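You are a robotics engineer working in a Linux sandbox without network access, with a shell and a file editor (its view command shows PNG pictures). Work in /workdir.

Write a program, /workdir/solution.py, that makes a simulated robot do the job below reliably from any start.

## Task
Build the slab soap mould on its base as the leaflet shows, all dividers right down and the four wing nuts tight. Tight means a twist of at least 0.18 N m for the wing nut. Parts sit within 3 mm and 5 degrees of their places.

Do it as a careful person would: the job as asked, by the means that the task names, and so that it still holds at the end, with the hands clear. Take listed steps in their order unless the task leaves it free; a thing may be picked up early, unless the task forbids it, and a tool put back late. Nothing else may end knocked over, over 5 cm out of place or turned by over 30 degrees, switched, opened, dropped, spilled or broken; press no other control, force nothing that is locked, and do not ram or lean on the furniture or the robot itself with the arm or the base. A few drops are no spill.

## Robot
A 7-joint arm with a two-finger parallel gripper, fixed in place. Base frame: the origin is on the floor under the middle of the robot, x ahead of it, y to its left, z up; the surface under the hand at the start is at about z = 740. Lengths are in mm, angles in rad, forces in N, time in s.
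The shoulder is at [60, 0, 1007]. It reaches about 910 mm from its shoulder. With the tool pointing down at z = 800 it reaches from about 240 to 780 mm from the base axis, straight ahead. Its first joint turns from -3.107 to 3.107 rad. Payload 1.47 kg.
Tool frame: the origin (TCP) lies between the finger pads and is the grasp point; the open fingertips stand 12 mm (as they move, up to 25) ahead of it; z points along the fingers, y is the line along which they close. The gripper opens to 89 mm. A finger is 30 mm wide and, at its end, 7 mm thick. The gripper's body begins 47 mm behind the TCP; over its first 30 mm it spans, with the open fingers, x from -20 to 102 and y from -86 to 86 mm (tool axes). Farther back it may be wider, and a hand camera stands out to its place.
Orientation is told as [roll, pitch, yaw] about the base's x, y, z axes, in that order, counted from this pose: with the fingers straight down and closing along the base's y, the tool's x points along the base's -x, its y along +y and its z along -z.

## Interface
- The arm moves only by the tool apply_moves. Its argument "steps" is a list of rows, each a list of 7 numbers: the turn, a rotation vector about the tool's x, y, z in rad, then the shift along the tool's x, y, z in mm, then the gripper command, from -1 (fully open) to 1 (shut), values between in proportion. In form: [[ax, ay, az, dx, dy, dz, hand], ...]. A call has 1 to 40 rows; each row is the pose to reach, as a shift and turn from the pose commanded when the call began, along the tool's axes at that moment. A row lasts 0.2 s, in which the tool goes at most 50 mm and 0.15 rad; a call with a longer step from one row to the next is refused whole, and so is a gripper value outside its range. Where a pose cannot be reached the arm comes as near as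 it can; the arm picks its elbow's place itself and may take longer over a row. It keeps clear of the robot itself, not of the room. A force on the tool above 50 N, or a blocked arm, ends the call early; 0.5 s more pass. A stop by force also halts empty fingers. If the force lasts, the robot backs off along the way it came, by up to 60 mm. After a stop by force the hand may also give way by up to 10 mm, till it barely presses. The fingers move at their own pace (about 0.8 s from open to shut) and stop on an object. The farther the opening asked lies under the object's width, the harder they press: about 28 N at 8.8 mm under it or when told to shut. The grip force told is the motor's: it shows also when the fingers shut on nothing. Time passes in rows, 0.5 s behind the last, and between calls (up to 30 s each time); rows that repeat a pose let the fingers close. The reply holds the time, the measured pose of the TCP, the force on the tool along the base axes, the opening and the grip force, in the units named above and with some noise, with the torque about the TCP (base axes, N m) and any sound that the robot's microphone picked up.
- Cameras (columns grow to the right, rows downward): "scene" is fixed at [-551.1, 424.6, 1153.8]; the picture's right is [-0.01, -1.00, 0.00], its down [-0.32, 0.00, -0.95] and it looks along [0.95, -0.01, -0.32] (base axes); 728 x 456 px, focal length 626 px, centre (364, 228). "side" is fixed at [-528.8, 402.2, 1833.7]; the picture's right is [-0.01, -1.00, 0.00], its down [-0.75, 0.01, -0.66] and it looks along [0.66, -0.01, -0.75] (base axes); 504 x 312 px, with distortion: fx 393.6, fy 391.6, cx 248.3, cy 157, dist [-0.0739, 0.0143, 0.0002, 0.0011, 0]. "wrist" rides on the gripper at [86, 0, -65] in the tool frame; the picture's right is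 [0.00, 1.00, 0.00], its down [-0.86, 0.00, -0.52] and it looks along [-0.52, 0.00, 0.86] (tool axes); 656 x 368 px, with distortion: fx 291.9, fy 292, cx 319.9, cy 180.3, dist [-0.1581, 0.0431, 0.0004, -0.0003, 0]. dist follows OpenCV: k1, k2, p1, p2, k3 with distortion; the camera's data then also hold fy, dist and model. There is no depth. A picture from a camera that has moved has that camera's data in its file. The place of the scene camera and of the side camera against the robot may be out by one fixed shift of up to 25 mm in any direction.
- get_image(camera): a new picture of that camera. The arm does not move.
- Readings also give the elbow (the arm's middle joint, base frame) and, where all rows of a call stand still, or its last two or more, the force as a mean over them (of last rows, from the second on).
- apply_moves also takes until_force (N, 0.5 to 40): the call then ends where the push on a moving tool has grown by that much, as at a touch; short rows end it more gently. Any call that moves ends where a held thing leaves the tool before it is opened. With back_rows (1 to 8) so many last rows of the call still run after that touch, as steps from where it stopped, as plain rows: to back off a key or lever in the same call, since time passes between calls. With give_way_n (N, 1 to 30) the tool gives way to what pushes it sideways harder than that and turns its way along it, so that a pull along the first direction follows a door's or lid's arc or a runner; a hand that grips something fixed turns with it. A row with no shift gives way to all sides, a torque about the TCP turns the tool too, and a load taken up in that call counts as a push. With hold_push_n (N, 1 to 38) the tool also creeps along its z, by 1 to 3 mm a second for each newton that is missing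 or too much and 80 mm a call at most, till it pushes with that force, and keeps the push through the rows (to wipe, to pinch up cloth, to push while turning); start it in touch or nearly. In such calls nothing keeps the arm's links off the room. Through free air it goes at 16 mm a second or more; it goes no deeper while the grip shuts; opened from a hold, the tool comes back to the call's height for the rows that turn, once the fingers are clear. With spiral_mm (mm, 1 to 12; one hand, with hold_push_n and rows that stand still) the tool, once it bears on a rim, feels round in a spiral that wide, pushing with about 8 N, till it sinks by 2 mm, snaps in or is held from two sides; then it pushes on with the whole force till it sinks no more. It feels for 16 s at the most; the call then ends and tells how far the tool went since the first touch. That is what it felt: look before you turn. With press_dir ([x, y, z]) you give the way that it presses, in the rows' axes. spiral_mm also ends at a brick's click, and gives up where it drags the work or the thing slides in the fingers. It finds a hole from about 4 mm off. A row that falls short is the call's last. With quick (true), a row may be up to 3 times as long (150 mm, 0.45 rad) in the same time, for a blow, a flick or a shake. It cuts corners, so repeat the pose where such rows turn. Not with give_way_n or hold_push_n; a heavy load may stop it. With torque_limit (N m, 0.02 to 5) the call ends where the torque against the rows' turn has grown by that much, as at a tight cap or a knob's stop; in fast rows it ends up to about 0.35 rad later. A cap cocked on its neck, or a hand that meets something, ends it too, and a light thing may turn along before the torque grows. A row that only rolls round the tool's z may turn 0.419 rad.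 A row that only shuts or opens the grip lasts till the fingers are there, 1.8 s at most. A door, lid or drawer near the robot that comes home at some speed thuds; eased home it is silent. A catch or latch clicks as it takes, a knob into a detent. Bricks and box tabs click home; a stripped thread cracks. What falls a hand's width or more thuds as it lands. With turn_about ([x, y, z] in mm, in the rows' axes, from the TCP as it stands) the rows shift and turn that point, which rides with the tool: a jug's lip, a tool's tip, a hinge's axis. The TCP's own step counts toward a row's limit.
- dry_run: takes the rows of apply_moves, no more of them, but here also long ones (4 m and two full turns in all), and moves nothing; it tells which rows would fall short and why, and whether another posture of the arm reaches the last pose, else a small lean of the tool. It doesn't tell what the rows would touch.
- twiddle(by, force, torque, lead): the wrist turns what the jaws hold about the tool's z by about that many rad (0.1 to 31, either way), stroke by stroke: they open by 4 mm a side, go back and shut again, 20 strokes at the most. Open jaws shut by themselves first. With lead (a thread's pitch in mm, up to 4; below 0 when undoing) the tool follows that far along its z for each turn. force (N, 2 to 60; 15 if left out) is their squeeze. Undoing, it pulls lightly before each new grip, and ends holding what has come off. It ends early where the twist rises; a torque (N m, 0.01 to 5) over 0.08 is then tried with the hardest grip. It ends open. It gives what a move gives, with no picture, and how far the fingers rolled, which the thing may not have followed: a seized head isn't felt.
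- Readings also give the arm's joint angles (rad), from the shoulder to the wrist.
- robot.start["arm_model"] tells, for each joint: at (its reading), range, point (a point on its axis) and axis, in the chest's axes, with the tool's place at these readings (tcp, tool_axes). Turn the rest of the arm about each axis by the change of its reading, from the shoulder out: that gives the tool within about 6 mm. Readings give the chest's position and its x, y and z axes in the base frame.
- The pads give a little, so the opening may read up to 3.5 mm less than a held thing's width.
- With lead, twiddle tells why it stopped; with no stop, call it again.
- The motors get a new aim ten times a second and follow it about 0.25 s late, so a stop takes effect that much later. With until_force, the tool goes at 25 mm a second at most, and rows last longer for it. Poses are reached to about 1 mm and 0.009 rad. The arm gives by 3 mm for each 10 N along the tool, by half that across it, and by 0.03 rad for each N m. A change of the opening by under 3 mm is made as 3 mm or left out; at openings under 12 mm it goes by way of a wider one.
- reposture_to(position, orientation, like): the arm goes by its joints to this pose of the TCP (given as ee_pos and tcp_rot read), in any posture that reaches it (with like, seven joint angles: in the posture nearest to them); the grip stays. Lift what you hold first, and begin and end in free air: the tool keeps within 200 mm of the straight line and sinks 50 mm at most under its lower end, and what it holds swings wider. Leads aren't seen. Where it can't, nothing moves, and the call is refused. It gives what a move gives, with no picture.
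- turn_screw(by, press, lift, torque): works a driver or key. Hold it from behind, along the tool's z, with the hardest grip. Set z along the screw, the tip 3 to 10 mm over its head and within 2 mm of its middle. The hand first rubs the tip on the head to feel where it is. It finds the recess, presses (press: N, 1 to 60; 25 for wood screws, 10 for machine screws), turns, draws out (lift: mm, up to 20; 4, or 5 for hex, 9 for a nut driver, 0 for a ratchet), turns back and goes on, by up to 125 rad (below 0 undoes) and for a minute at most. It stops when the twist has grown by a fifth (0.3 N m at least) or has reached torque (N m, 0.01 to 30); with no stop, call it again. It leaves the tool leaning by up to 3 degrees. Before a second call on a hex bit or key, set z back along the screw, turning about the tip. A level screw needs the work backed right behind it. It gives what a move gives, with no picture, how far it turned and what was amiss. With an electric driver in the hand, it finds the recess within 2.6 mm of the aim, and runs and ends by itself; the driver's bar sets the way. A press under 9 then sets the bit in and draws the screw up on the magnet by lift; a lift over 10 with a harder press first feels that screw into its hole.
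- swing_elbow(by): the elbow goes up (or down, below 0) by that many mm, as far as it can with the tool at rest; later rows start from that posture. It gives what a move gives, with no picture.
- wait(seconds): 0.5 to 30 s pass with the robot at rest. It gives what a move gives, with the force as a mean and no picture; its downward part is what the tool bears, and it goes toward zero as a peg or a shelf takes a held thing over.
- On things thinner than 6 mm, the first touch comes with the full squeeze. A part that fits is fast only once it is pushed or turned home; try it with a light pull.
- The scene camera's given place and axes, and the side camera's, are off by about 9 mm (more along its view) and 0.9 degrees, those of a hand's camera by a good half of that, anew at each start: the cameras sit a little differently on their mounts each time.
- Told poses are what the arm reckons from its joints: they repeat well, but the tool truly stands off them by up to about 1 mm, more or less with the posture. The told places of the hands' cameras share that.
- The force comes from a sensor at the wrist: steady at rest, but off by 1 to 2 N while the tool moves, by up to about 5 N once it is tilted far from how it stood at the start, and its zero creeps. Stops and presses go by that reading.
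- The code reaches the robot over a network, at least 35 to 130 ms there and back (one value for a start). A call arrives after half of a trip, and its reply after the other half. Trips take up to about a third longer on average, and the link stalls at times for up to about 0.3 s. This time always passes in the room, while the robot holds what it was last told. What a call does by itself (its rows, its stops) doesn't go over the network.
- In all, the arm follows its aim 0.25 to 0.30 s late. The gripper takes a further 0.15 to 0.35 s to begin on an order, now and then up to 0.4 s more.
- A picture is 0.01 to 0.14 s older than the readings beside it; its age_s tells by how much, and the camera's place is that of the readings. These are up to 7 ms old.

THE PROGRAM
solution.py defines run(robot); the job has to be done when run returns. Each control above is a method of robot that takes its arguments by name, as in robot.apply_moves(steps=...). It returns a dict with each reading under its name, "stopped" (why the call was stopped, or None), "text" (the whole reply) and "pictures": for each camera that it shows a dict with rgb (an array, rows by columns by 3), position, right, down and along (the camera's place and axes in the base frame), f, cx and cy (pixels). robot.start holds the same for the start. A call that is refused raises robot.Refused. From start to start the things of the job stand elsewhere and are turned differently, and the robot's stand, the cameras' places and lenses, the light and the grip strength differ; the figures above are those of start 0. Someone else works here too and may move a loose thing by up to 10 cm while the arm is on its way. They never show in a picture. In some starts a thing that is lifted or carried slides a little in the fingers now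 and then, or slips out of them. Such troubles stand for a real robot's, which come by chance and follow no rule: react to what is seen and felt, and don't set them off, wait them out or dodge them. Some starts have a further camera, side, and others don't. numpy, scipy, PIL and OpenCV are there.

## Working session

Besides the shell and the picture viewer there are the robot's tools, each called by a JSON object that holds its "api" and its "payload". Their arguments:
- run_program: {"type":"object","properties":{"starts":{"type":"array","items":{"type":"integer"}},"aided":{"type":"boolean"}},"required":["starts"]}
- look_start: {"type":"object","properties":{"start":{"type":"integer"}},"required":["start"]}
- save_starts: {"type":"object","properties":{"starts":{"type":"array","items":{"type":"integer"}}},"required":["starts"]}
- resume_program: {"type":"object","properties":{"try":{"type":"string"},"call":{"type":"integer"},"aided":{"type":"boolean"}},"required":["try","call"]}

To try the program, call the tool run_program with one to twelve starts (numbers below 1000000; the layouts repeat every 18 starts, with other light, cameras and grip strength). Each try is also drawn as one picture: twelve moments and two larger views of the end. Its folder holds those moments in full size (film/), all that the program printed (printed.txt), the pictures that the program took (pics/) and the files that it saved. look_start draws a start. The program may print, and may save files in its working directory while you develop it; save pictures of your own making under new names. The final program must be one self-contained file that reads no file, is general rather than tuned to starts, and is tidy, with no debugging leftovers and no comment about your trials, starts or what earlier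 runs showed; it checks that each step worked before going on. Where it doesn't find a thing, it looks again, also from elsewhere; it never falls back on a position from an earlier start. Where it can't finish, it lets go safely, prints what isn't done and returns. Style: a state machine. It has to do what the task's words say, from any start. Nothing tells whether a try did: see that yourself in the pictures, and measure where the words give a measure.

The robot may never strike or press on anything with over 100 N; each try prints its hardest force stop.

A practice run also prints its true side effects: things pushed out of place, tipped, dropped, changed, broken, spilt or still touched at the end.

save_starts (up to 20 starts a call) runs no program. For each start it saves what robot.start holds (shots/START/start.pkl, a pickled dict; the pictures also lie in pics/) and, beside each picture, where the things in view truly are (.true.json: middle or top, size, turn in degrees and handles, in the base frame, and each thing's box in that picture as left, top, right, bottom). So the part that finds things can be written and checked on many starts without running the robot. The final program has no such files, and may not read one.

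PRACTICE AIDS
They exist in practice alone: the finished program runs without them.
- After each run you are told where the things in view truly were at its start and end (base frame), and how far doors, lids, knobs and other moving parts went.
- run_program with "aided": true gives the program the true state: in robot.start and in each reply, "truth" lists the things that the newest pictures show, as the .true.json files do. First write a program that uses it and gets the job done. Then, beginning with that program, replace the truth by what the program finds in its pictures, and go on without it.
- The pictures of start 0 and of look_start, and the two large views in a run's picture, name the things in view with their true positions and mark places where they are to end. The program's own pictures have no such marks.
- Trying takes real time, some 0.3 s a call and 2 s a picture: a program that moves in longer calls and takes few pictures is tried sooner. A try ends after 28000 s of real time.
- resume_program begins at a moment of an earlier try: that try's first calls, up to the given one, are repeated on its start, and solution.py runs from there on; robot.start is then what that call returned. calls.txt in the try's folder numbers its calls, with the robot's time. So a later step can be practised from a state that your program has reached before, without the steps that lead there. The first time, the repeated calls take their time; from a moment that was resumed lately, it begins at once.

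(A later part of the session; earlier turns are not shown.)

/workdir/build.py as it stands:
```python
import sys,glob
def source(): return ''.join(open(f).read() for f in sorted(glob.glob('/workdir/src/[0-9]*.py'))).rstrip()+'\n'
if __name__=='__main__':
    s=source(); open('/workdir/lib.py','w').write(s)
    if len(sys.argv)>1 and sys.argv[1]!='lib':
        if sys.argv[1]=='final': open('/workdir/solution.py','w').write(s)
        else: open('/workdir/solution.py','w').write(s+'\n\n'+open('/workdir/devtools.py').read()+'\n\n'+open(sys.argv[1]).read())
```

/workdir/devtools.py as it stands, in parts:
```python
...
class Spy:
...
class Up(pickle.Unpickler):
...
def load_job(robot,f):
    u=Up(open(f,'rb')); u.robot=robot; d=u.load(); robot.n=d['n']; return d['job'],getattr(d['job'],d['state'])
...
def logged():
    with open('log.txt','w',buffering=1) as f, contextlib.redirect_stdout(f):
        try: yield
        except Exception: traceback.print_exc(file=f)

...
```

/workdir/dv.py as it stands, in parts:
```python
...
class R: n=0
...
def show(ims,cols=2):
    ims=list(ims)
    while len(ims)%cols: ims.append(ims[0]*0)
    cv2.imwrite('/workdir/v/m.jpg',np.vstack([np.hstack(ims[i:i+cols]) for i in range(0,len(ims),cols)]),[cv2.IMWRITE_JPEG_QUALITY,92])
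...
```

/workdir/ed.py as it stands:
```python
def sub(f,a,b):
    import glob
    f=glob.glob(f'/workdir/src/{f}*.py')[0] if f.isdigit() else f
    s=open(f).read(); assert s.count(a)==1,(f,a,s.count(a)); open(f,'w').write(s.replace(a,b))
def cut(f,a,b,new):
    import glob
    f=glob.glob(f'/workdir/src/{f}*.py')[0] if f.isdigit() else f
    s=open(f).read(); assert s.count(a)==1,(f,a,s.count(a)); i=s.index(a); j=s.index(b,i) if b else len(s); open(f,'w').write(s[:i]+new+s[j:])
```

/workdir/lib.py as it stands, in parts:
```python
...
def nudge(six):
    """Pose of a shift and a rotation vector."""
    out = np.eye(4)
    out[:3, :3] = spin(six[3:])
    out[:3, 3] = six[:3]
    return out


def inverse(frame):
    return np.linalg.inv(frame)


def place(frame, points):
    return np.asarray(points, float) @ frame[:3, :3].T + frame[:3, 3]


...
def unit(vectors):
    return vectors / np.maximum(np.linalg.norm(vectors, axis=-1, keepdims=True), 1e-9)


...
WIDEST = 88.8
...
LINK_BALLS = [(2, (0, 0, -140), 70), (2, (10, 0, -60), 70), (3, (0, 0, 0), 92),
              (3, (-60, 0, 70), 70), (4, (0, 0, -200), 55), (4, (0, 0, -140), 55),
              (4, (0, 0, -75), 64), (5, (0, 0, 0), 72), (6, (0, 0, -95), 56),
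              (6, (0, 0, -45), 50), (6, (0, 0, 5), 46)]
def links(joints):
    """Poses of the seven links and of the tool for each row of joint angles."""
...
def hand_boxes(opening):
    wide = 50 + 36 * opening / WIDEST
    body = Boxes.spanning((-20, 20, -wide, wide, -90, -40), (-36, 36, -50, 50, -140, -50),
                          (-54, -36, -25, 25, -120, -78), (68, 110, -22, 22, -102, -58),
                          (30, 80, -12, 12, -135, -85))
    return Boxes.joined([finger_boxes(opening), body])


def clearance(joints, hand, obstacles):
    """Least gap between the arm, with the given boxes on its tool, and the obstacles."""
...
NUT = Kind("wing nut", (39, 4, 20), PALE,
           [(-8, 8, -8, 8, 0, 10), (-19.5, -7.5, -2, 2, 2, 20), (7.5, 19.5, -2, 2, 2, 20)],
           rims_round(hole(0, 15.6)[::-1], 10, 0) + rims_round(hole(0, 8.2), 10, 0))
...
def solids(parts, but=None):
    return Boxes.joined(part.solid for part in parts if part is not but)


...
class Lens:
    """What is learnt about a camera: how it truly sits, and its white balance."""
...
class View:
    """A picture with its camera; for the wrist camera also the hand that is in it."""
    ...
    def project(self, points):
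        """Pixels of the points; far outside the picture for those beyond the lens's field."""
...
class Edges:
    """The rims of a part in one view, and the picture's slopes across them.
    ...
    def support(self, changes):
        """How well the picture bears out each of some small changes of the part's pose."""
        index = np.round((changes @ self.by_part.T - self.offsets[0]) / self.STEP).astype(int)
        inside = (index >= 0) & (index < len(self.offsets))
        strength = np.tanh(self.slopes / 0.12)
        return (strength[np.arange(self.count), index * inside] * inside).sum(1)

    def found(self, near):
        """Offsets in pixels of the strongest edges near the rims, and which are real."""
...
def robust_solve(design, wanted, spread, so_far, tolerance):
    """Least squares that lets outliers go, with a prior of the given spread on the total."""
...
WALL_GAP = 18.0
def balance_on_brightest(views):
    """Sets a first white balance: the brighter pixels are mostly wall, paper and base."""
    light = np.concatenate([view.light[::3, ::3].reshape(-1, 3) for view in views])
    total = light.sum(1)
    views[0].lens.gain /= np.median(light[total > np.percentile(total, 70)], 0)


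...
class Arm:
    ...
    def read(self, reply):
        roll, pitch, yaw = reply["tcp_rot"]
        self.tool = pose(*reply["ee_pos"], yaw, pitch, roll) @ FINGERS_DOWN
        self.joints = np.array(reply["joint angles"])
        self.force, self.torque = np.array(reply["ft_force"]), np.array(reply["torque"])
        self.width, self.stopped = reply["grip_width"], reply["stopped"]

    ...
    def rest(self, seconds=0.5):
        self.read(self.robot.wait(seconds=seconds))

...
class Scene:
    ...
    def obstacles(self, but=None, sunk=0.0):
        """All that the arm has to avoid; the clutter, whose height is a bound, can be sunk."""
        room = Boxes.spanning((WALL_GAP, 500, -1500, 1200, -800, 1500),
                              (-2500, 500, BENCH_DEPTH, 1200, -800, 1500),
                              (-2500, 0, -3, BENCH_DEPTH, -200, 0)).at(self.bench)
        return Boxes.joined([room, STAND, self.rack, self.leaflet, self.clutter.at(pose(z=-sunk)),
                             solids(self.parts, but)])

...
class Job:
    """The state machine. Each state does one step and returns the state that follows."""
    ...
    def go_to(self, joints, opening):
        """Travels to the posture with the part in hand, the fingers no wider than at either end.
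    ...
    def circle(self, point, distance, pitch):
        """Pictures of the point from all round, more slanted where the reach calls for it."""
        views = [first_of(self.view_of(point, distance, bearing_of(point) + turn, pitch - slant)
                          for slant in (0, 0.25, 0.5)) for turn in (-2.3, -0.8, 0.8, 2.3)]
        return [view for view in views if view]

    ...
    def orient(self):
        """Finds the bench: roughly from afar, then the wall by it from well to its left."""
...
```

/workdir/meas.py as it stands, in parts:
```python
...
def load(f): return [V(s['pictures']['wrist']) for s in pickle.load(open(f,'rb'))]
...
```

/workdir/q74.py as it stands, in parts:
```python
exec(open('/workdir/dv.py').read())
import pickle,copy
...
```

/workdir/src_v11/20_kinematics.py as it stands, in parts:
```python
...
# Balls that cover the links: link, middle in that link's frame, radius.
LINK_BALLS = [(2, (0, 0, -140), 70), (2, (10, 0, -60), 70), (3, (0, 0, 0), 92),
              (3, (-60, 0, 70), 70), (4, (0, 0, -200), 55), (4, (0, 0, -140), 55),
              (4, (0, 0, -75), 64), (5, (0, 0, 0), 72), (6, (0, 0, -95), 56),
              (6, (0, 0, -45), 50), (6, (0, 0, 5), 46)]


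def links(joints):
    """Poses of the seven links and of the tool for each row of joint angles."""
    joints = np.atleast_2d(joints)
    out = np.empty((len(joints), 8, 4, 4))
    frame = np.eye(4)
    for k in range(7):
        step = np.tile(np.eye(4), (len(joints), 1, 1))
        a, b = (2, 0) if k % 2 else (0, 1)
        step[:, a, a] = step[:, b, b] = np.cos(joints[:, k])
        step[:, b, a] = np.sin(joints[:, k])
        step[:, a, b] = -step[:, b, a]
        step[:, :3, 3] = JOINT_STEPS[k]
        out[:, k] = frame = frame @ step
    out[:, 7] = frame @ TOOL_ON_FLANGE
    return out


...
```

View /workdir/v/m.jpg

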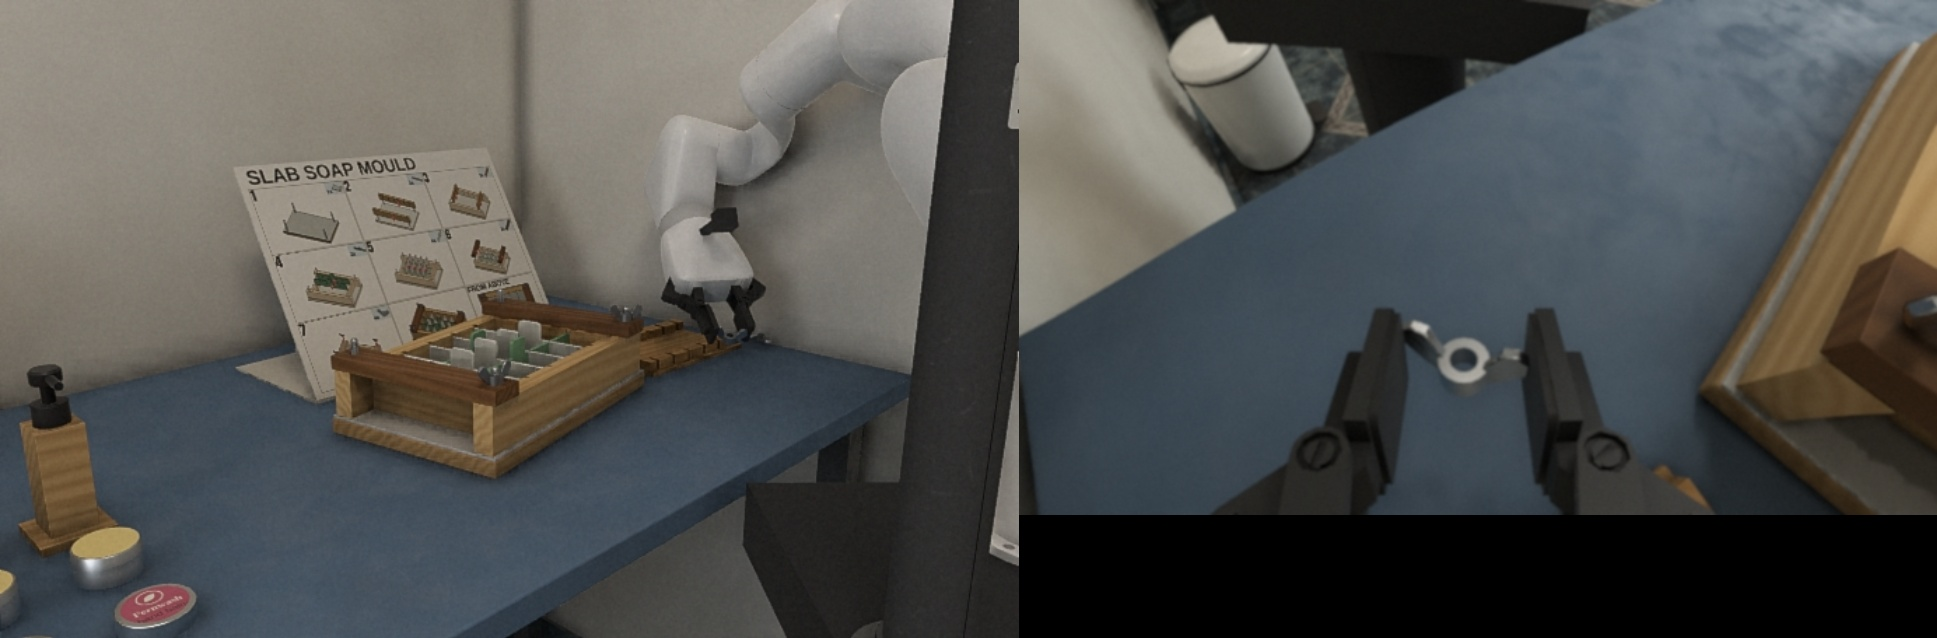

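```bash
cd /workdir && cat x_a.py; grep -c "^#" runs/055_start88/log.txt; grep -h -o "the [a-z ]* leant on[^;]*" runs/*/log.txt | sort | uniq -c; cat > q80.py <<'E'
__name__='x'
exec(open('/workdir/q74.py').read())
q=np.array([0.096, 0.986, 0.375, 1.197, -0.072, 1.97, -2.838])
ch=links(q)[0]
n=sc.bench[:3,0]
for l in (3,4,5,6): print(l,(ch[l][:3,:3].T@n).round(2), 'dist origin to wall',WALL_GAP-place(inverse(sc.bench),ch[l][:3,3])[0])
ims=[]
for f,k,box in(('769_scene',4,(440,0,728,260)),('771_side',6,(250,60,442,233))):
    f=f'runs/058_start108/pics/{f}.png'
    j=json.load(open(f[:-4]+'.json')); j['rgb']=cv2.imread(f)[...,::-1].copy(); v=View(j,Lens())
    im=cv2.resize(np.ascontiguousarray(v.rgb[...,::-1]),None,fx=k,fy=k,interpolation=cv2.INTER_CUBIC)
    for l,m,r in LINK_BALLS:
        p=place(ch[l],m); x,y=(v.project(p)+.5)*k; d=place(inverse(v.frame),p)[2]
        cv2.circle(im,(int(x),int(y)),int(r/d*v.focal[0]*k),(0,0,255),1); cv2.circle(im,(int(x),int(y)),3,(0,0,255),-1)
    x,y=(v.project(ch[7][:3,3])+.5)*k; cv2.circle(im,(int(x),int(y)),4,(0,255,0),-1)
    ims.append(im[box[1]*k:box[1]*k+1036,box[0]*k:box[0]*k+1150])
show(ims)
E
python3 q80.py
```

```text
def run(robot):
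    with logged():
        robot=Spy(robot,False); robot.loud='all'; job=Job(robot)
        drive(job,job.orient,lambda j,s:j.setbacks>=6)
1044
bench coords [array([-65.,  59.,   8.]), array([-170.,   32.,    8.]), array([-89., 124.,  10.]), array([-10., 209.,   8.])]
3 [-0.48 -0.85  0.23] dist origin to wall 203.93910967120394
4 [-0.42 -0.88  0.23] dist origin to wall 86.52824701365904
5 [-0.05 -0.88 -0.47] dist origin to wall 86.52824701365904
6 [ 0.31  0.82 -0.47] dist origin to wall 128.35034746788165
```

View /workdir/v/m.jpg

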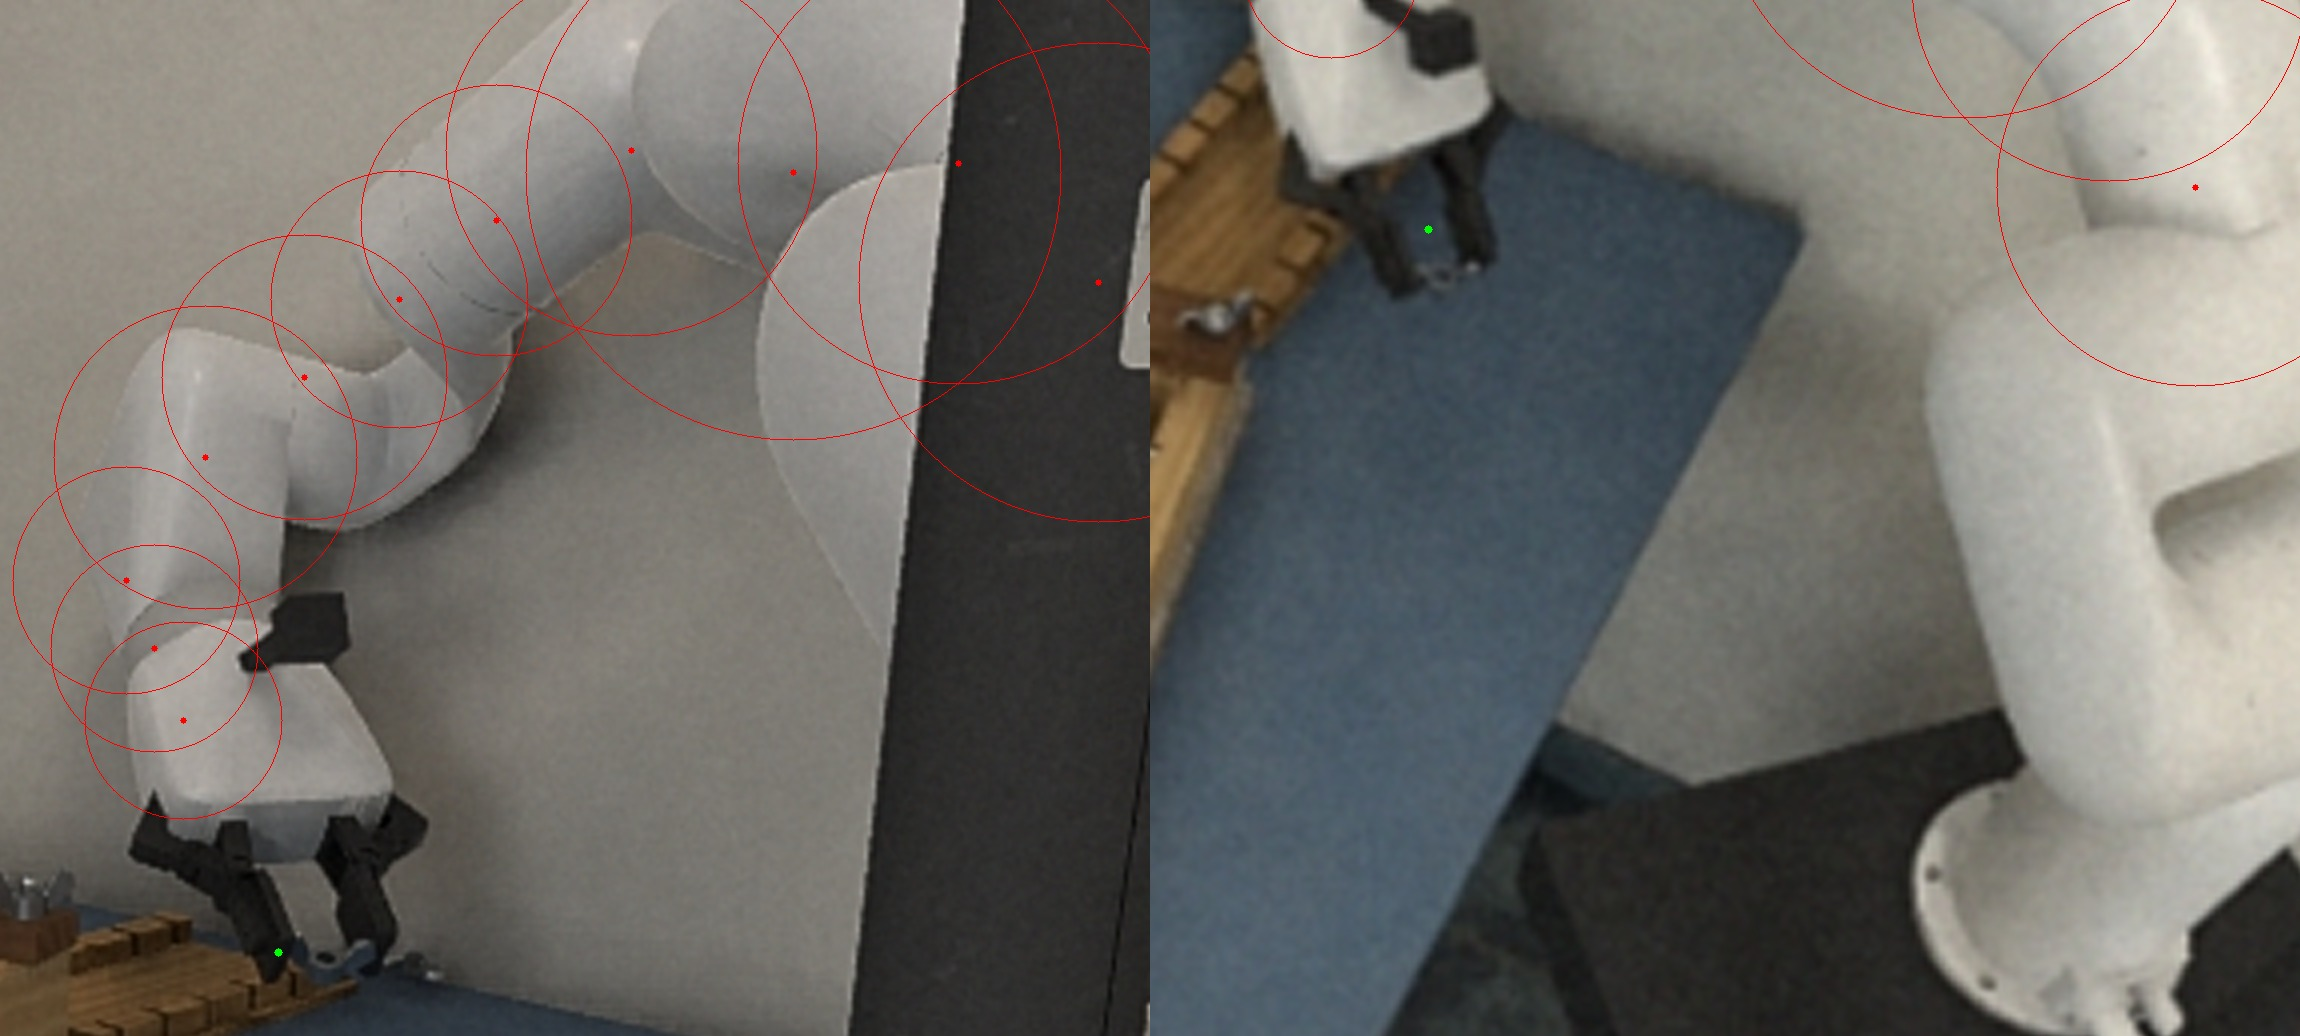

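```bash
cd /workdir && python3 - <<'E'
from ed import sub
sub('20','''              (4, (0, 0, -75), 64), (5, (0, 0, 0), 72), (6, (0, 0, -95), 56),
              (6, (0, 0, -45), 50), (6, (0, 0, 5), 46)]''','''              (4, (0, 0, -75), 64), (4, (0, -55, -95), 48), (4, (0, -62, -45), 48),
              (4, (0, -45, 0), 50), (5, (0, 0, 0), 72), (6, (0, 0, -95), 56),
              (6, (0, 0, -45), 50), (6, (0, 0, 5), 46)]''')
E
cat > x_s.py <<'E'
def run(robot):
    with logged():
        robot=Spy(robot,False); job=Job(robot); job.orient()
        out=[]
        Q=[[b,s,sw,e,j5,j6,0] for b,s,sw,e,j5,j6 in (
           (1.2,0.55,0,1.55,0,1.0),(1.2,0.55,0,1.55,1.57,0.6),(1.2,0.55,0,1.55,-1.57,0.6),(1.2,0.55,0,1.55,0.8,1.0),(1.2,0.55,0,1.55,-0.8,1.0),
           (1.2,0.55,0,1.55,2.4,-0.3),(1.2,0.55,0,1.55,-2.4,-0.3),(1.2,0.55,0,1.55,0,1.9),(0.55,0.4,0,1.4,0,1.0),(0.55,0.4,0,1.4,0.9,1.3),(0.55,0.4,0,1.4,-0.9,1.3),
           (1.5,1.2,-1.4,1.6,0,0.5),(0.6,1.2,1.4,1.6,0,0.5),(1.3,1.1,0.7,2.0,0,0.5),(1.3,1.1,-0.7,2.0,0,0.5),(0.9,1.25,0,2.6,0,1.0),(1.5,1.25,0,2.6,1.5,0.5))]
        for q in Q:
            q=np.array(q,float); c=clearance(q,hand_boxes(WIDEST),job.scene.obstacles())[0]
            print(q,c)
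            if c<25: continue
            try: job.go_to(q,WIDEST)
            except Exception as e: print(e); continue
            job.arm.rest(0.7)
            out.append((job.arm.joints,{c:robot.get_image(camera=c)['pictures'][c] for c in('scene','side')}))
        pickle.dump((out,{c:robot.start['pictures'][c] for c in('scene','side')}),open('arm.pkl','wb'))
E
python3 build.py x_s.py
```

```text
(no output)
```

{"api": "run_program", "payload": {"starts": [108], "aided": true}}

```text
start 108: the program ran to its end; ended at 173 s after 120 calls; force stops 0; side effects: none; picture: runs/059_start108/film.png
truly, at the start (base frame, mm): mould base middle [361.0, 449.0, 791.0], turned -33.0 degrees; side board middle [170.0, 551.0, 765.0], turned -136.0 degrees; end board middle [138.0, 655.0, 765.0], turned -137.0 degrees; clamp bar middle [183.0, 356.0, 747.0], turned -139.0 degrees; side board middle [129.0, 591.0, 765.0], turned -137.0 degrees; end board middle [110.0, 711.0, 765.0], turned -123.0 degrees; clamp bar middle [366.0, 175.0, 747.0], turned 46.0 degrees; long divider middle [609.0, 194.0, 779.0], turned 42.0 degrees; long divider middle [631.0, 170.0, 779.0], turned 42.0 degrees; cross divider middle [523.0, 289.0, 779.0], turned 42.0 degrees; cross divider middle [545.0, 265.0, 779.0], turned 42.0 degrees; cross divider middle [566.0, 241.0, 779.0], turned 42.0 degrees; cross divider middle [588.0, 217.0, 779.0], turned 42.0 degrees; wing nut middle [378.0, 73.0, 748.0], turned 5.0 degrees; wing nut middle [472.0, 20.0, 748.0], turned -73.0 degrees; wing nut middle [500.0, 82.0, 750.0], turned 37.0 degrees
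truly, at the end (base frame, mm): mould base middle [361.0, 449.0, 791.0], turned -33.0 degrees; side board middle [170.0, 551.0, 765.0], turned -136.0 degrees; end board middle [138.0, 655.0, 765.0], turned -137.0 degrees; clamp bar middle [183.0, 356.0, 747.0], turned -139.0 degrees; side board middle [129.0, 591.0, 765.0], turned -137.0 degrees; end board middle [110.0, 711.0, 765.0], turned -123.0 degrees; clamp bar middle [366.0, 175.0, 747.0], turned 46.0 degrees; long divider middle [609.0, 194.0, 779.0], turned 42.0 degrees; long divider middle [631.0, 170.0, 779.0], turned 42.0 degrees; cross divider middle [523.0, 289.0, 779.0], turned 42.0 degrees; cross divider middle [545.0, 265.0, 779.0], turned 42.0 degrees; cross divider middle [566.0, 241.0, 779.0], turned 42.0 degrees; cross divider middle [588.0, 217.0, 779.0], turned 42.0 degrees; wing nut middle [378.0, 73.0, 748.0], turned 5.0 degrees; wing nut middle [472.0, 20.0, 748.0], turned -73.0 degrees; wing nut middle [500.0, 82.0, 750.0], turned 37.0 degrees
```

```bash
cd /workdir && cut -c1-90 runs/059_start108/log.txt | head -20; cat > q81.py <<'E'
exec(open('/workdir/dv.py').read())
u=Up(open('p90.pkl','rb')); u.robot=None; j=u.load(); sc=j.scene
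out,st=pickle.load(open('runs/059_start108/arm.pkl','rb'))
parts=[p for p in sc.parts if p.kind is not NUT]
lenses={}
for c in ('scene','side'):
    L=Lens(); v=View(out[0][1][c],L); balance_on_brightest([v])
    # coarse shift search, then fine
    best=None
    E=[Edges(p,v,solids(parts,p),22,p.frame) for p in parts]
    ch=np.array([[x,y,0,0,0,0] for x in np.arange(-45,45,1.5) for y in np.arange(-45,45,1.5)])
    s=0
    for e in E:
        e.by_part=e.by_camera; s=s+e.support(ch)
    L.mount=nudge(ch[s.argmax()]); tot=np.zeros(6)
    for near in (3,2,1.5,1,1):
        E=[Edges(p,v,solids(parts,p),6,p.frame) for p in parts]
        o,r=map(np.concatenate,zip(*(e.found(near) for e in E))); D=np.concatenate([e.by_camera for e in E])[r]
        d=robust_solve(D,o[r],np.array([20,20,20,.02,.02,.02]),tot,near/3); tot+=d; L.mount=L.mount@nudge(d)
    print(c,ch[s.argmax()],tot,np.median(abs(o[r]-D@d))); lenses[c]=L.mount
pickle.dump(lenses,open('lenses108.pkl','wb'))
E
python3 q81.py; cat > q82.py <<'E'
exec(open('/workdir/dv.py').read())
out,st=pickle.load(open('runs/059_start108/arm.pkl','rb')); M=pickle.load(open('lenses108.pkl','rb'))
c=sys.argv[1]; ims=[]
for i in map(int,sys.argv[2:]):
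    q,P=out[i]; L=Lens(); L.mount=M[c]; v=View(P[c],L); ch=links(q)[0]; k=3 if c=='scene' else 4
    im=cv2.resize(np.ascontiguousarray(v.rgb[...,::-1]),None,fx=k,fy=k,interpolation=cv2.INTER_CUBIC); im=np.uint8(np.clip((im-40.)*1.5,0,255))
    mask=np.zeros(im.shape[:2],np.uint8); S=unit(np.random.default_rng(0).normal(size=(1500,3)))
    for l,m,r in LINK_BALLS:
        px=v.project(place(ch[l],m+r*S)); px=px[px[:,0]!=-1e3]
        if len(px)>3: cv2.fillConvexPoly(mask,cv2.convexHull(np.int32((px+.5)*k)),1)
    cv2.drawContours(im,cv2.findContours(mask,cv2.RETR_LIST,cv2.CHAIN_APPROX_NONE)[0],-1,(0,0,255),1)
    im=cv2.copyMakeBorder(im,600,600,600,600,0)
    x,y=np.int32(v.project(place(ch[4],[0,0,-100 if c=='scene' else -200]))*k)+600
    im=im[y-330:y+370,x-450:x+450].copy(); cv2.putText(im,str(i),(5,690),0,1,(0,255,255),2); ims.append(im)
show(ims,2)
E
python3 q82.py scene 0 1 2 3
```

```text
[1.2  0.55 0.   1.55 0.   1.   0.  ] 43.42882492340094
[1.2  0.55 0.   1.55 1.57 0.6  0.  ] 80.0
[ 1.2   0.55  0.    1.55 -1.57  0.6   0.  ] 80.0
[1.2  0.55 0.   1.55 0.8  1.   0.  ] 61.71581808882248
[ 1.2   0.55  0.    1.55 -0.8   1.    0.  ] 56.429327616326816
[ 1.2   0.55  0.    1.55  2.4  -0.3   0.  ] 62.61386034557301
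[ 1.2   0.55  0.    1.55 -2.4  -0.3   0.  ] 68.09718529058334
[1.2  0.55 0.   1.55 0.   1.9  0.  ] 40.5094120034228
[0.55 0.4  0.   1.4  0.   1.   0.  ] 80.0
[0.55 0.4  0.   1.4  0.9  1.3  0.  ] 80.0
[ 0.55  0.4   0.    1.4  -0.9   1.3   0.  ] 7.221652031135381
[ 1.5  1.2 -1.4  1.6  0.   0.5  0. ] 55.07940860348273
[0.6 1.2 1.4 1.6 0.  0.5 0. ] 41.7812596255599
[1.3 1.1 0.7 2.  0.  0.5 0. ] 29.760490319335446
[ 1.3  1.1 -0.7  2.   0.   0.5  0. ] -138.0864548418654
[0.9  1.25 0.   2.6  0.   1.   0.  ] -103.64064295304813
[1.5  1.25 0.   2.6  1.5  0.5  0.  ] -110.33369445139923
scene [-10.5  13.5   0.    0.    0.    0. ] [  8.99 -15.18 -12.2   -0.01  -0.01   0.01] 0.24852990042545142
side [  6. -12.   0.   0.   0.   0.] [-3.14 -4.99 14.74 -0.01  0.    0.  ] 0.37243644892417244
```

View /workdir/v/m.jpg

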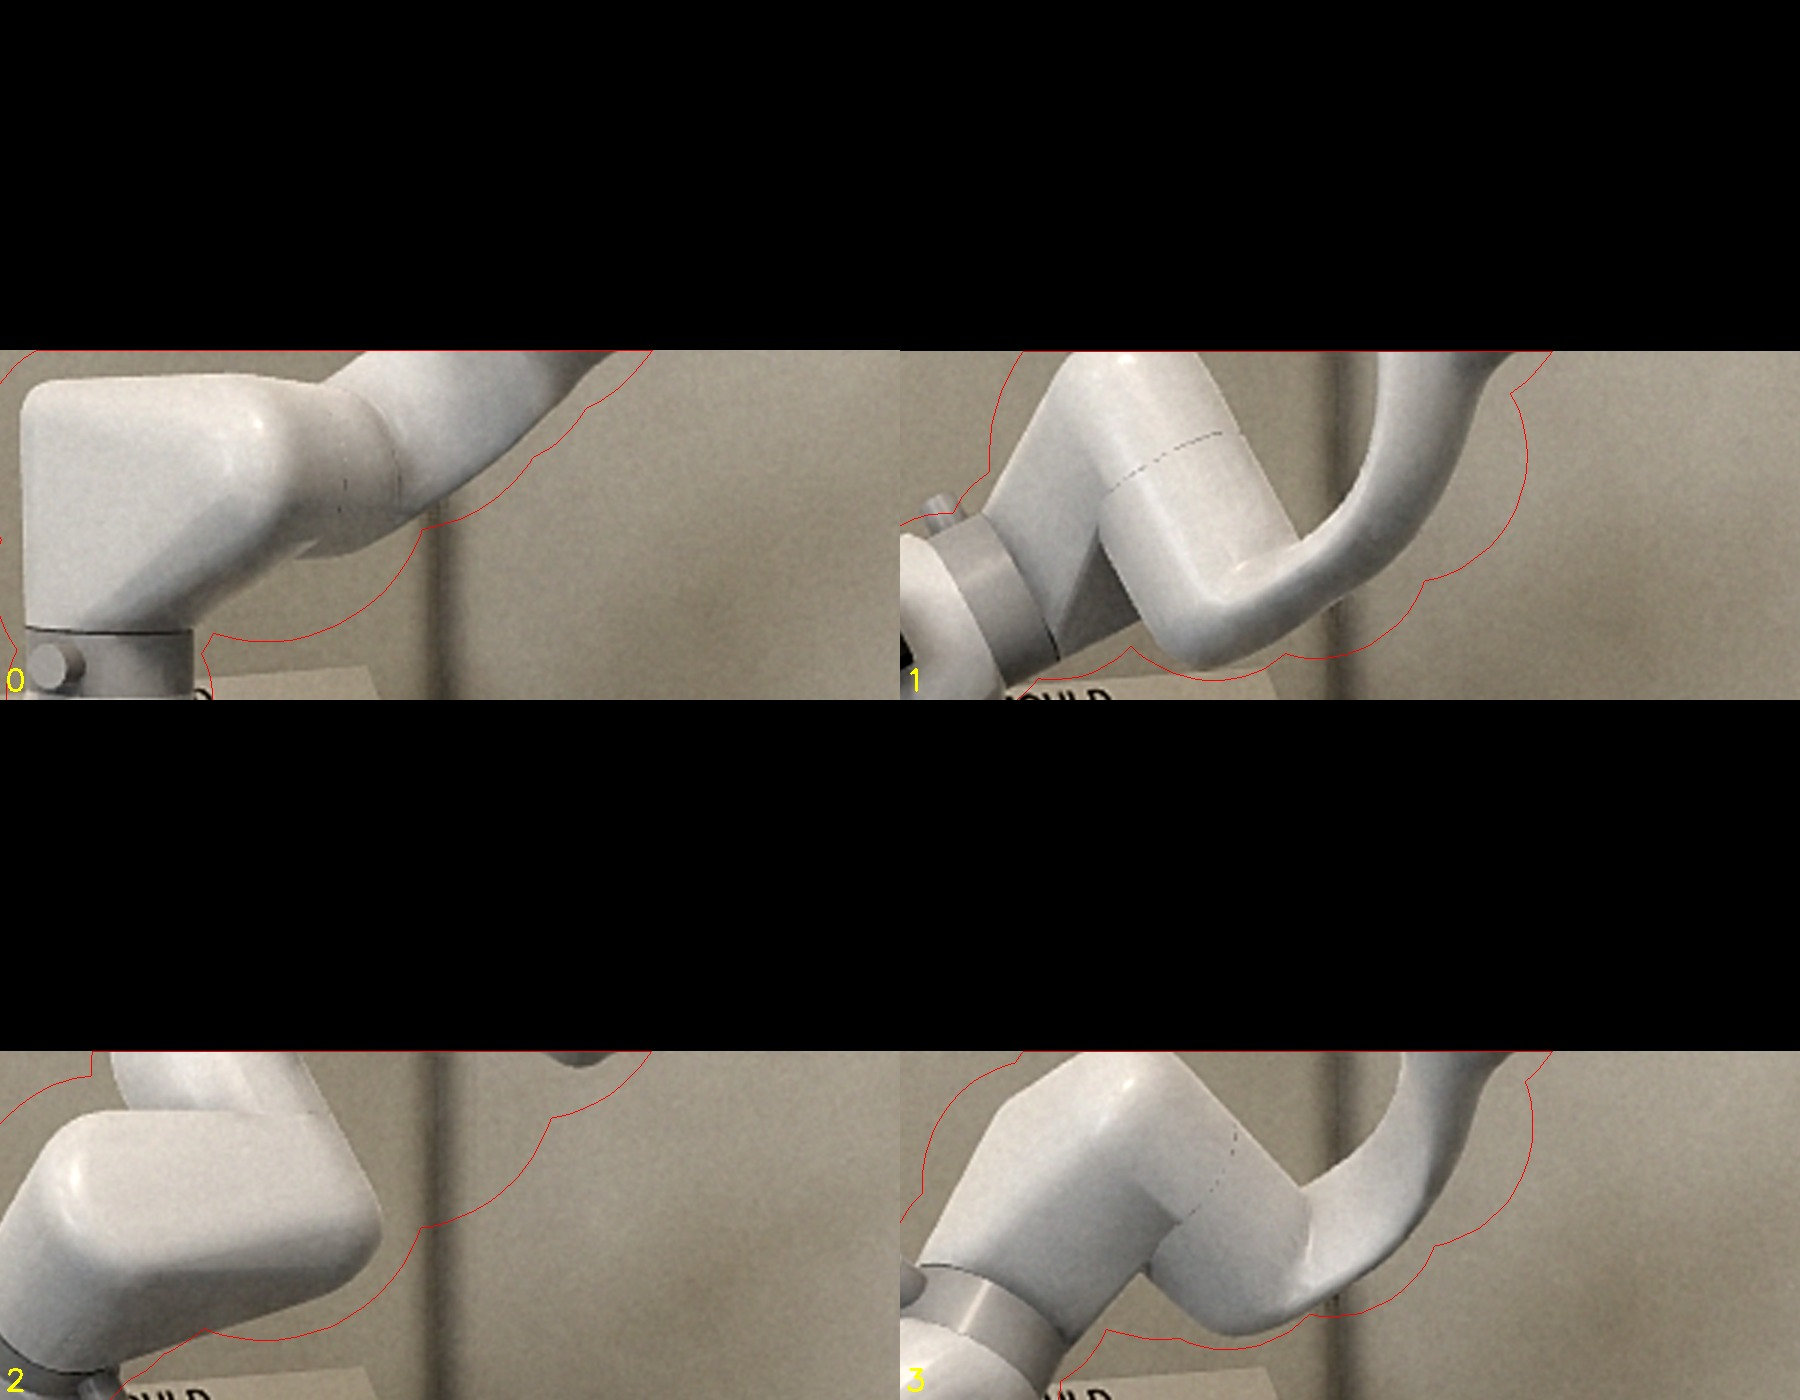

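```bash
cd /workdir && python3 - <<'E'
from ed import sub
sub('20','''(4, (0, -55, -95), 48), (4, (0, -62, -45), 48),
              (4, (0, -45, 0), 50)''','''(4, (0, -42, -90), 42), (4, (0, -50, -45), 42),
              (4, (0, -45, 0), 52)''')
E
python3 build.py lib; sed -i 's/im=im\[y-330:y+370,x-450:x+450\].copy()/im=(im[600:1150,x-550:x+350] if c=="scene" else im[y-330:y+370,x-450:x+450]).copy()/; s/(5,690)/(5,540)/' q82.py; python3 q82.py scene 0 1 4 5 6 7 8 9 && cp v/m.jpg v/m1.jpg && python3 q82.py side 0 8 9 10 11 12
```

```text
(no output)
```

View /workdir/v/m1.jpg

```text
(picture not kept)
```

View /workdir/v/m.jpg

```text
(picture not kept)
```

```bash
cd /workdir && python3 - <<'E'
from ed import sub,cut
s=open('src/20_kinematics.py').read()
a=s.index('LINK_BALLS = '); b=s.index('\n\n\ndef links')
s=s[:a]+'''LINK_BALLS = [(2, (0, 0, -140), 70), (2, (10, 0, -60), 70), (3, (0, 0, 0), 92),
              (3, (-60, 0, 70), 70), (3, (0, -60, 0), 58), (3, (-40, -62, 35), 52),
              (3, (-77, -60, 70), 56), (4, (0, 0, -200), 55), (4, (0, 0, -140), 55),
              (4, (0, 0, -75), 64), (4, (0, -45, -95), 45), (4, (0, -53, -45), 45),
              (4, (0, -45, 0), 53), (5, (0, 0, 0), 72), (6, (0, 0, -95), 56),
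              (6, (0, 0, -45), 50), (6, (0, 0, 5), 46), (6, (0, 45, -14), 18)]'''+s[b:]
open('src/20_kinematics.py','w').write(s)
E
python3 build.py lib; python3 q82.py side 0 7 10 12 && cp v/m.jpg v/m1.jpg && python3 q82.py scene 1 6; python3 - <<'E'
import cv2,numpy as np
cv2.imwrite('/workdir/v/m.jpg',cv2.resize(np.vstack([cv2.imread('/workdir/v/m1.jpg'),cv2.imread('/workdir/v/m.jpg')]),None,fx=.7,fy=.7,interpolation=cv2.INTER_AREA))
E
cat > q83.py <<'E'
exec(open('/workdir/dv.py').read())
rows=[]
for d in sorted(glob.glob('runs/04[189]_*')+glob.glob('runs/05[45]_*')):
    J=sorted(glob.glob(d+'/job*.pkl'))
    if not J or not os.path.exists(d+'/log.txt'): continue
    try: job,_=load_job(R(),J[0])
    except Exception as e: print(d,e); continue
    Q=np.array([np.array(m.split(),float) for m in re.findall(r' q=\[([^\]]*)\]',open(d+'/log.txt').read())])
    if len(Q)<10: continue
    ch=links(Q); B=inverse(job.scene.bench)
    g=np.array([WALL_GAP-(B@ch[:,l]@np.r_[m,1])[:,0]-r for l,m,r in LINK_BALLS]); rows.append(g.min(1))
rows=np.array(rows); print(len(rows))
for b,r in zip(LINK_BALLS,rows.T): print(b,np.sort(r)[[0,1,2,5,10,len(r)//2]].round())
E
python3 q83.py
```

```text
60
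(2, (0, 0, -140), 70) [133. 165. 172. 178. 186. 247.]
(2, (10, 0, -60), 70) [ 89. 128. 140. 146. 158. 213.]
(3, (0, 0, 0), 92) [ 57.  85.  85.  98. 120. 158.]
(3, (-60, 0, 70), 70) [ 70.  71.  82.  96. 109. 136.]
(3, (0, -60, 0), 58) [ 68.  69.  69.  85.  99. 141.]
(3, (-40, -62, 35), 52) [ 50.  61.  70.  79.  83. 125.]
(3, (-77, -60, 70), 56) [25. 31. 42. 54. 64. 96.]
(4, (0, 0, -200), 55) [ 72.  73.  81.  89.  98. 121.]
(4, (0, 0, -140), 55) [ 69.  69.  71.  79.  83. 101.]
(4, (0, 0, -75), 64) [38. 47. 47. 51. 55. 73.]
(4, (0, -45, -95), 45) [30. 31. 32. 34. 41. 61.]
(4, (0, -53, -45), 45) [ 8. 10. 11. 13. 18. 37.]
(4, (0, -45, 0), 53) [-6. -6. -5. -3.  3. 21.]
(5, (0, 0, 0), 72) [ 2.  6. 16. 19. 24. 39.]
(6, (0, 0, -95), 56) [-2. -2. -0.  2.  3.  8.]
(6, (0, 0, -45), 50) [ 6.  8.  9. 10. 11. 16.]
(6, (0, 0, 5), 46) [12. 13. 13. 14. 14. 18.]
(6, (0, 45, -14), 18) [-4. -2.  1.  4.  8. 24.]
```

View /workdir/v/m.jpg

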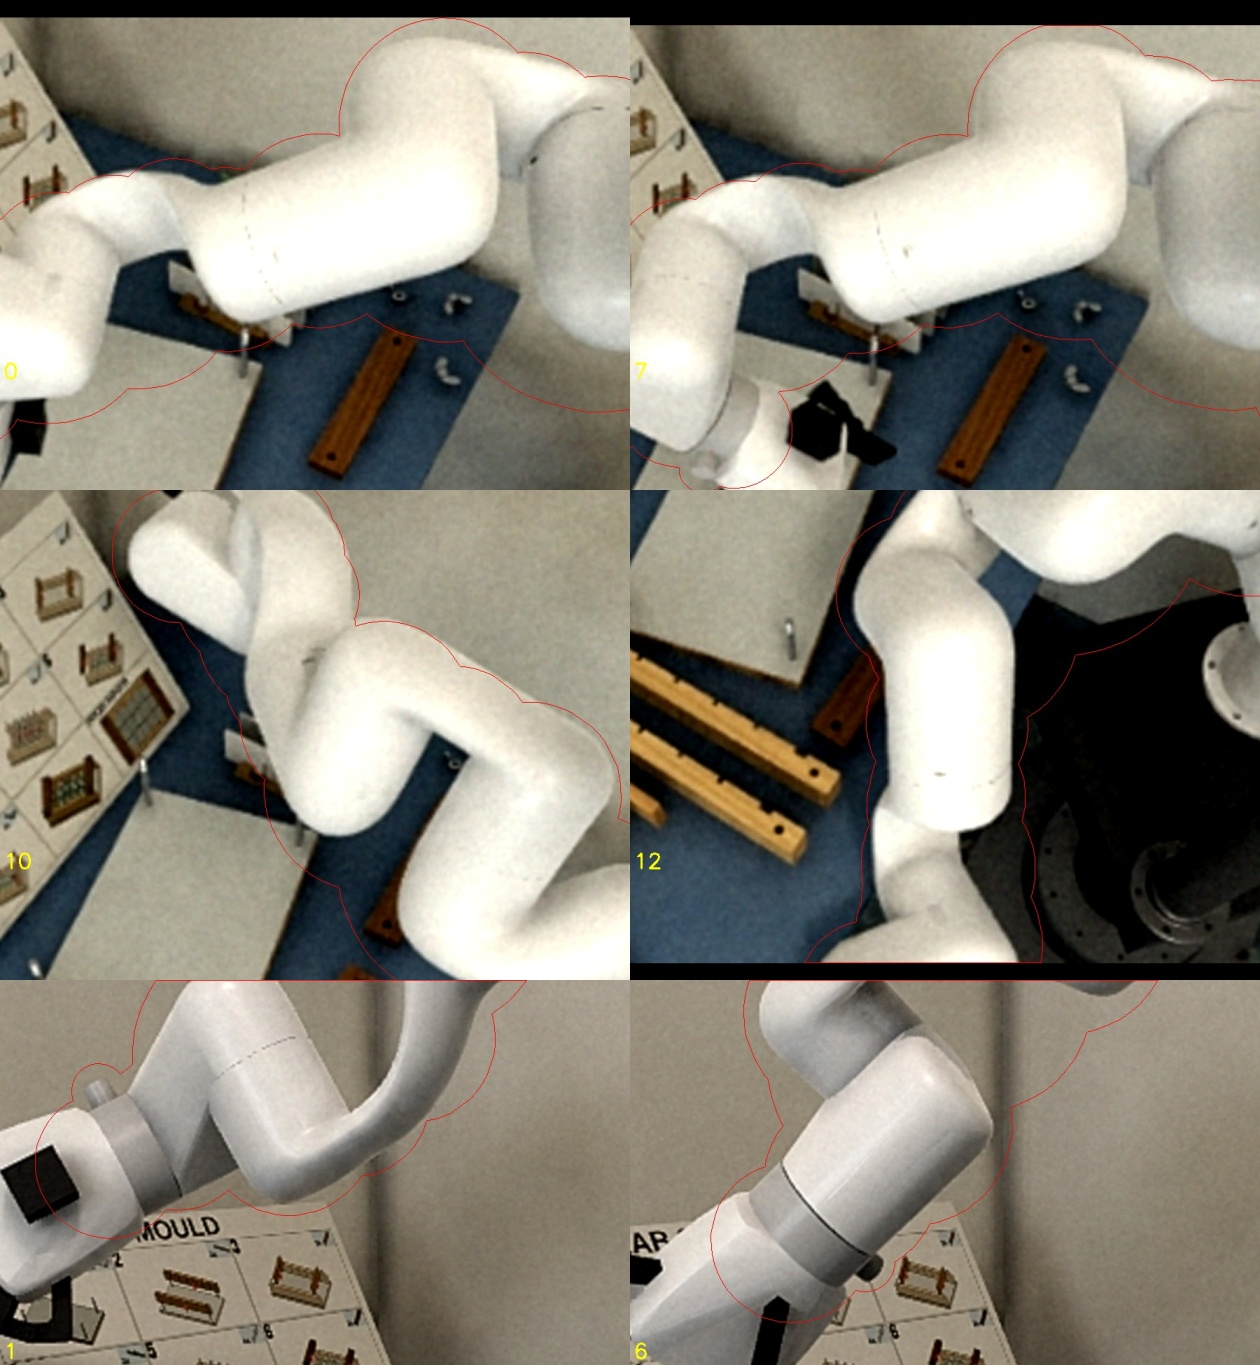

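```bash
cd /workdir && python3 build.py final && wc -l solution.py && cp -r src src_v12 && cp solution.py final_060.py && python3 -c "import ast;ast.parse(open('solution.py').read())" && grep -n "LINK_BALLS" -A22 solution.py | head -60
```

```text
2586 solution.py
168:LINK_BALLS = [(2, (0, 0, -140), 70), (2, (10, 0, -60), 70), (3, (0, 0, 0), 92),
169-              (3, (-60, 0, 70), 70), (3, (0, -60, 0), 58), (3, (-40, -62, 35), 52),
170-              (3, (-77, -60, 70), 56), (4, (0, 0, -200), 55), (4, (0, 0, -140), 55),
171-              (4, (0, 0, -75), 64), (4, (0, -45, -95), 45), (4, (0, -53, -45), 45),
172-              (4, (0, -45, 0), 53), (5, (0, 0, 0), 72), (6, (0, 0, -95), 56),
173-              (6, (0, 0, -45), 50), (6, (0, 0, 5), 46), (6, (0, 45, -14), 18)]
174-
175-
176-def links(joints):
177-    """Poses of the seven links and of the tool for each row of joint angles."""
178-    joints = np.atleast_2d(joints)
179-    out = np.empty((len(joints), 8, 4, 4))
180-    frame = np.eye(4)
181-    for k in range(7):
182-        step = np.tile(np.eye(4), (len(joints), 1, 1))
183-        a, b = (2, 0) if k % 2 else (0, 1)
184-        step[:, a, a] = step[:, b, b] = np.cos(joints[:, k])
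185-        step[:, b, a] = np.sin(joints[:, k])
186-        step[:, a, b] = -step[:, b, a]
187-        step[:, :3, 3] = JOINT_STEPS[k]
188-        out[:, k] = frame = frame @ step
189-    out[:, 7] = frame @ TOOL_ON_FLANGE
190-    return out
--
252:    balls = np.stack([chain[:, link] @ pose(*middle) for link, middle, _ in LINK_BALLS], 1)
253:    radii = np.tile([ball[2] for ball in LINK_BALLS], count)
254-    arm = Boxes(balls, np.zeros((len(radii), 3)), radii)
255-    return np.minimum(arm.gaps(obstacles).reshape(count, -1).min(1),
256-                      hand.at(chain[:, 7]).gaps(obstacles).reshape(count, -1).min(1))
257-
258-
259-# ---------------------------------------------------------------- the parts
260-
261-class Material:
262-    """How a material looks.
263-
264-    The tint weighs red, green and blue so that a top face outshines what lies round it.
265-    The hue is the logarithms of its red and of its blue over its green.
266-    """
267-
268-    def __init__(self, tint, hue):
269-        self.tint, self.hue = np.float32(tint), np.float32(hue)
270-
271-
272-PALE = Material((0.34, 0.33, 0.33), (0.02, -0.02))
273-WOOD = Material((0.7, 0.0, -0.7), (0.42, -0.76))
274-DARK_WOOD = Material((1.2, -1.4, -0.3), (0.65, -0.65))
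275-GREEN = Material((-1.0, 2.0, -1.0), (-0.49, -0.45))
```

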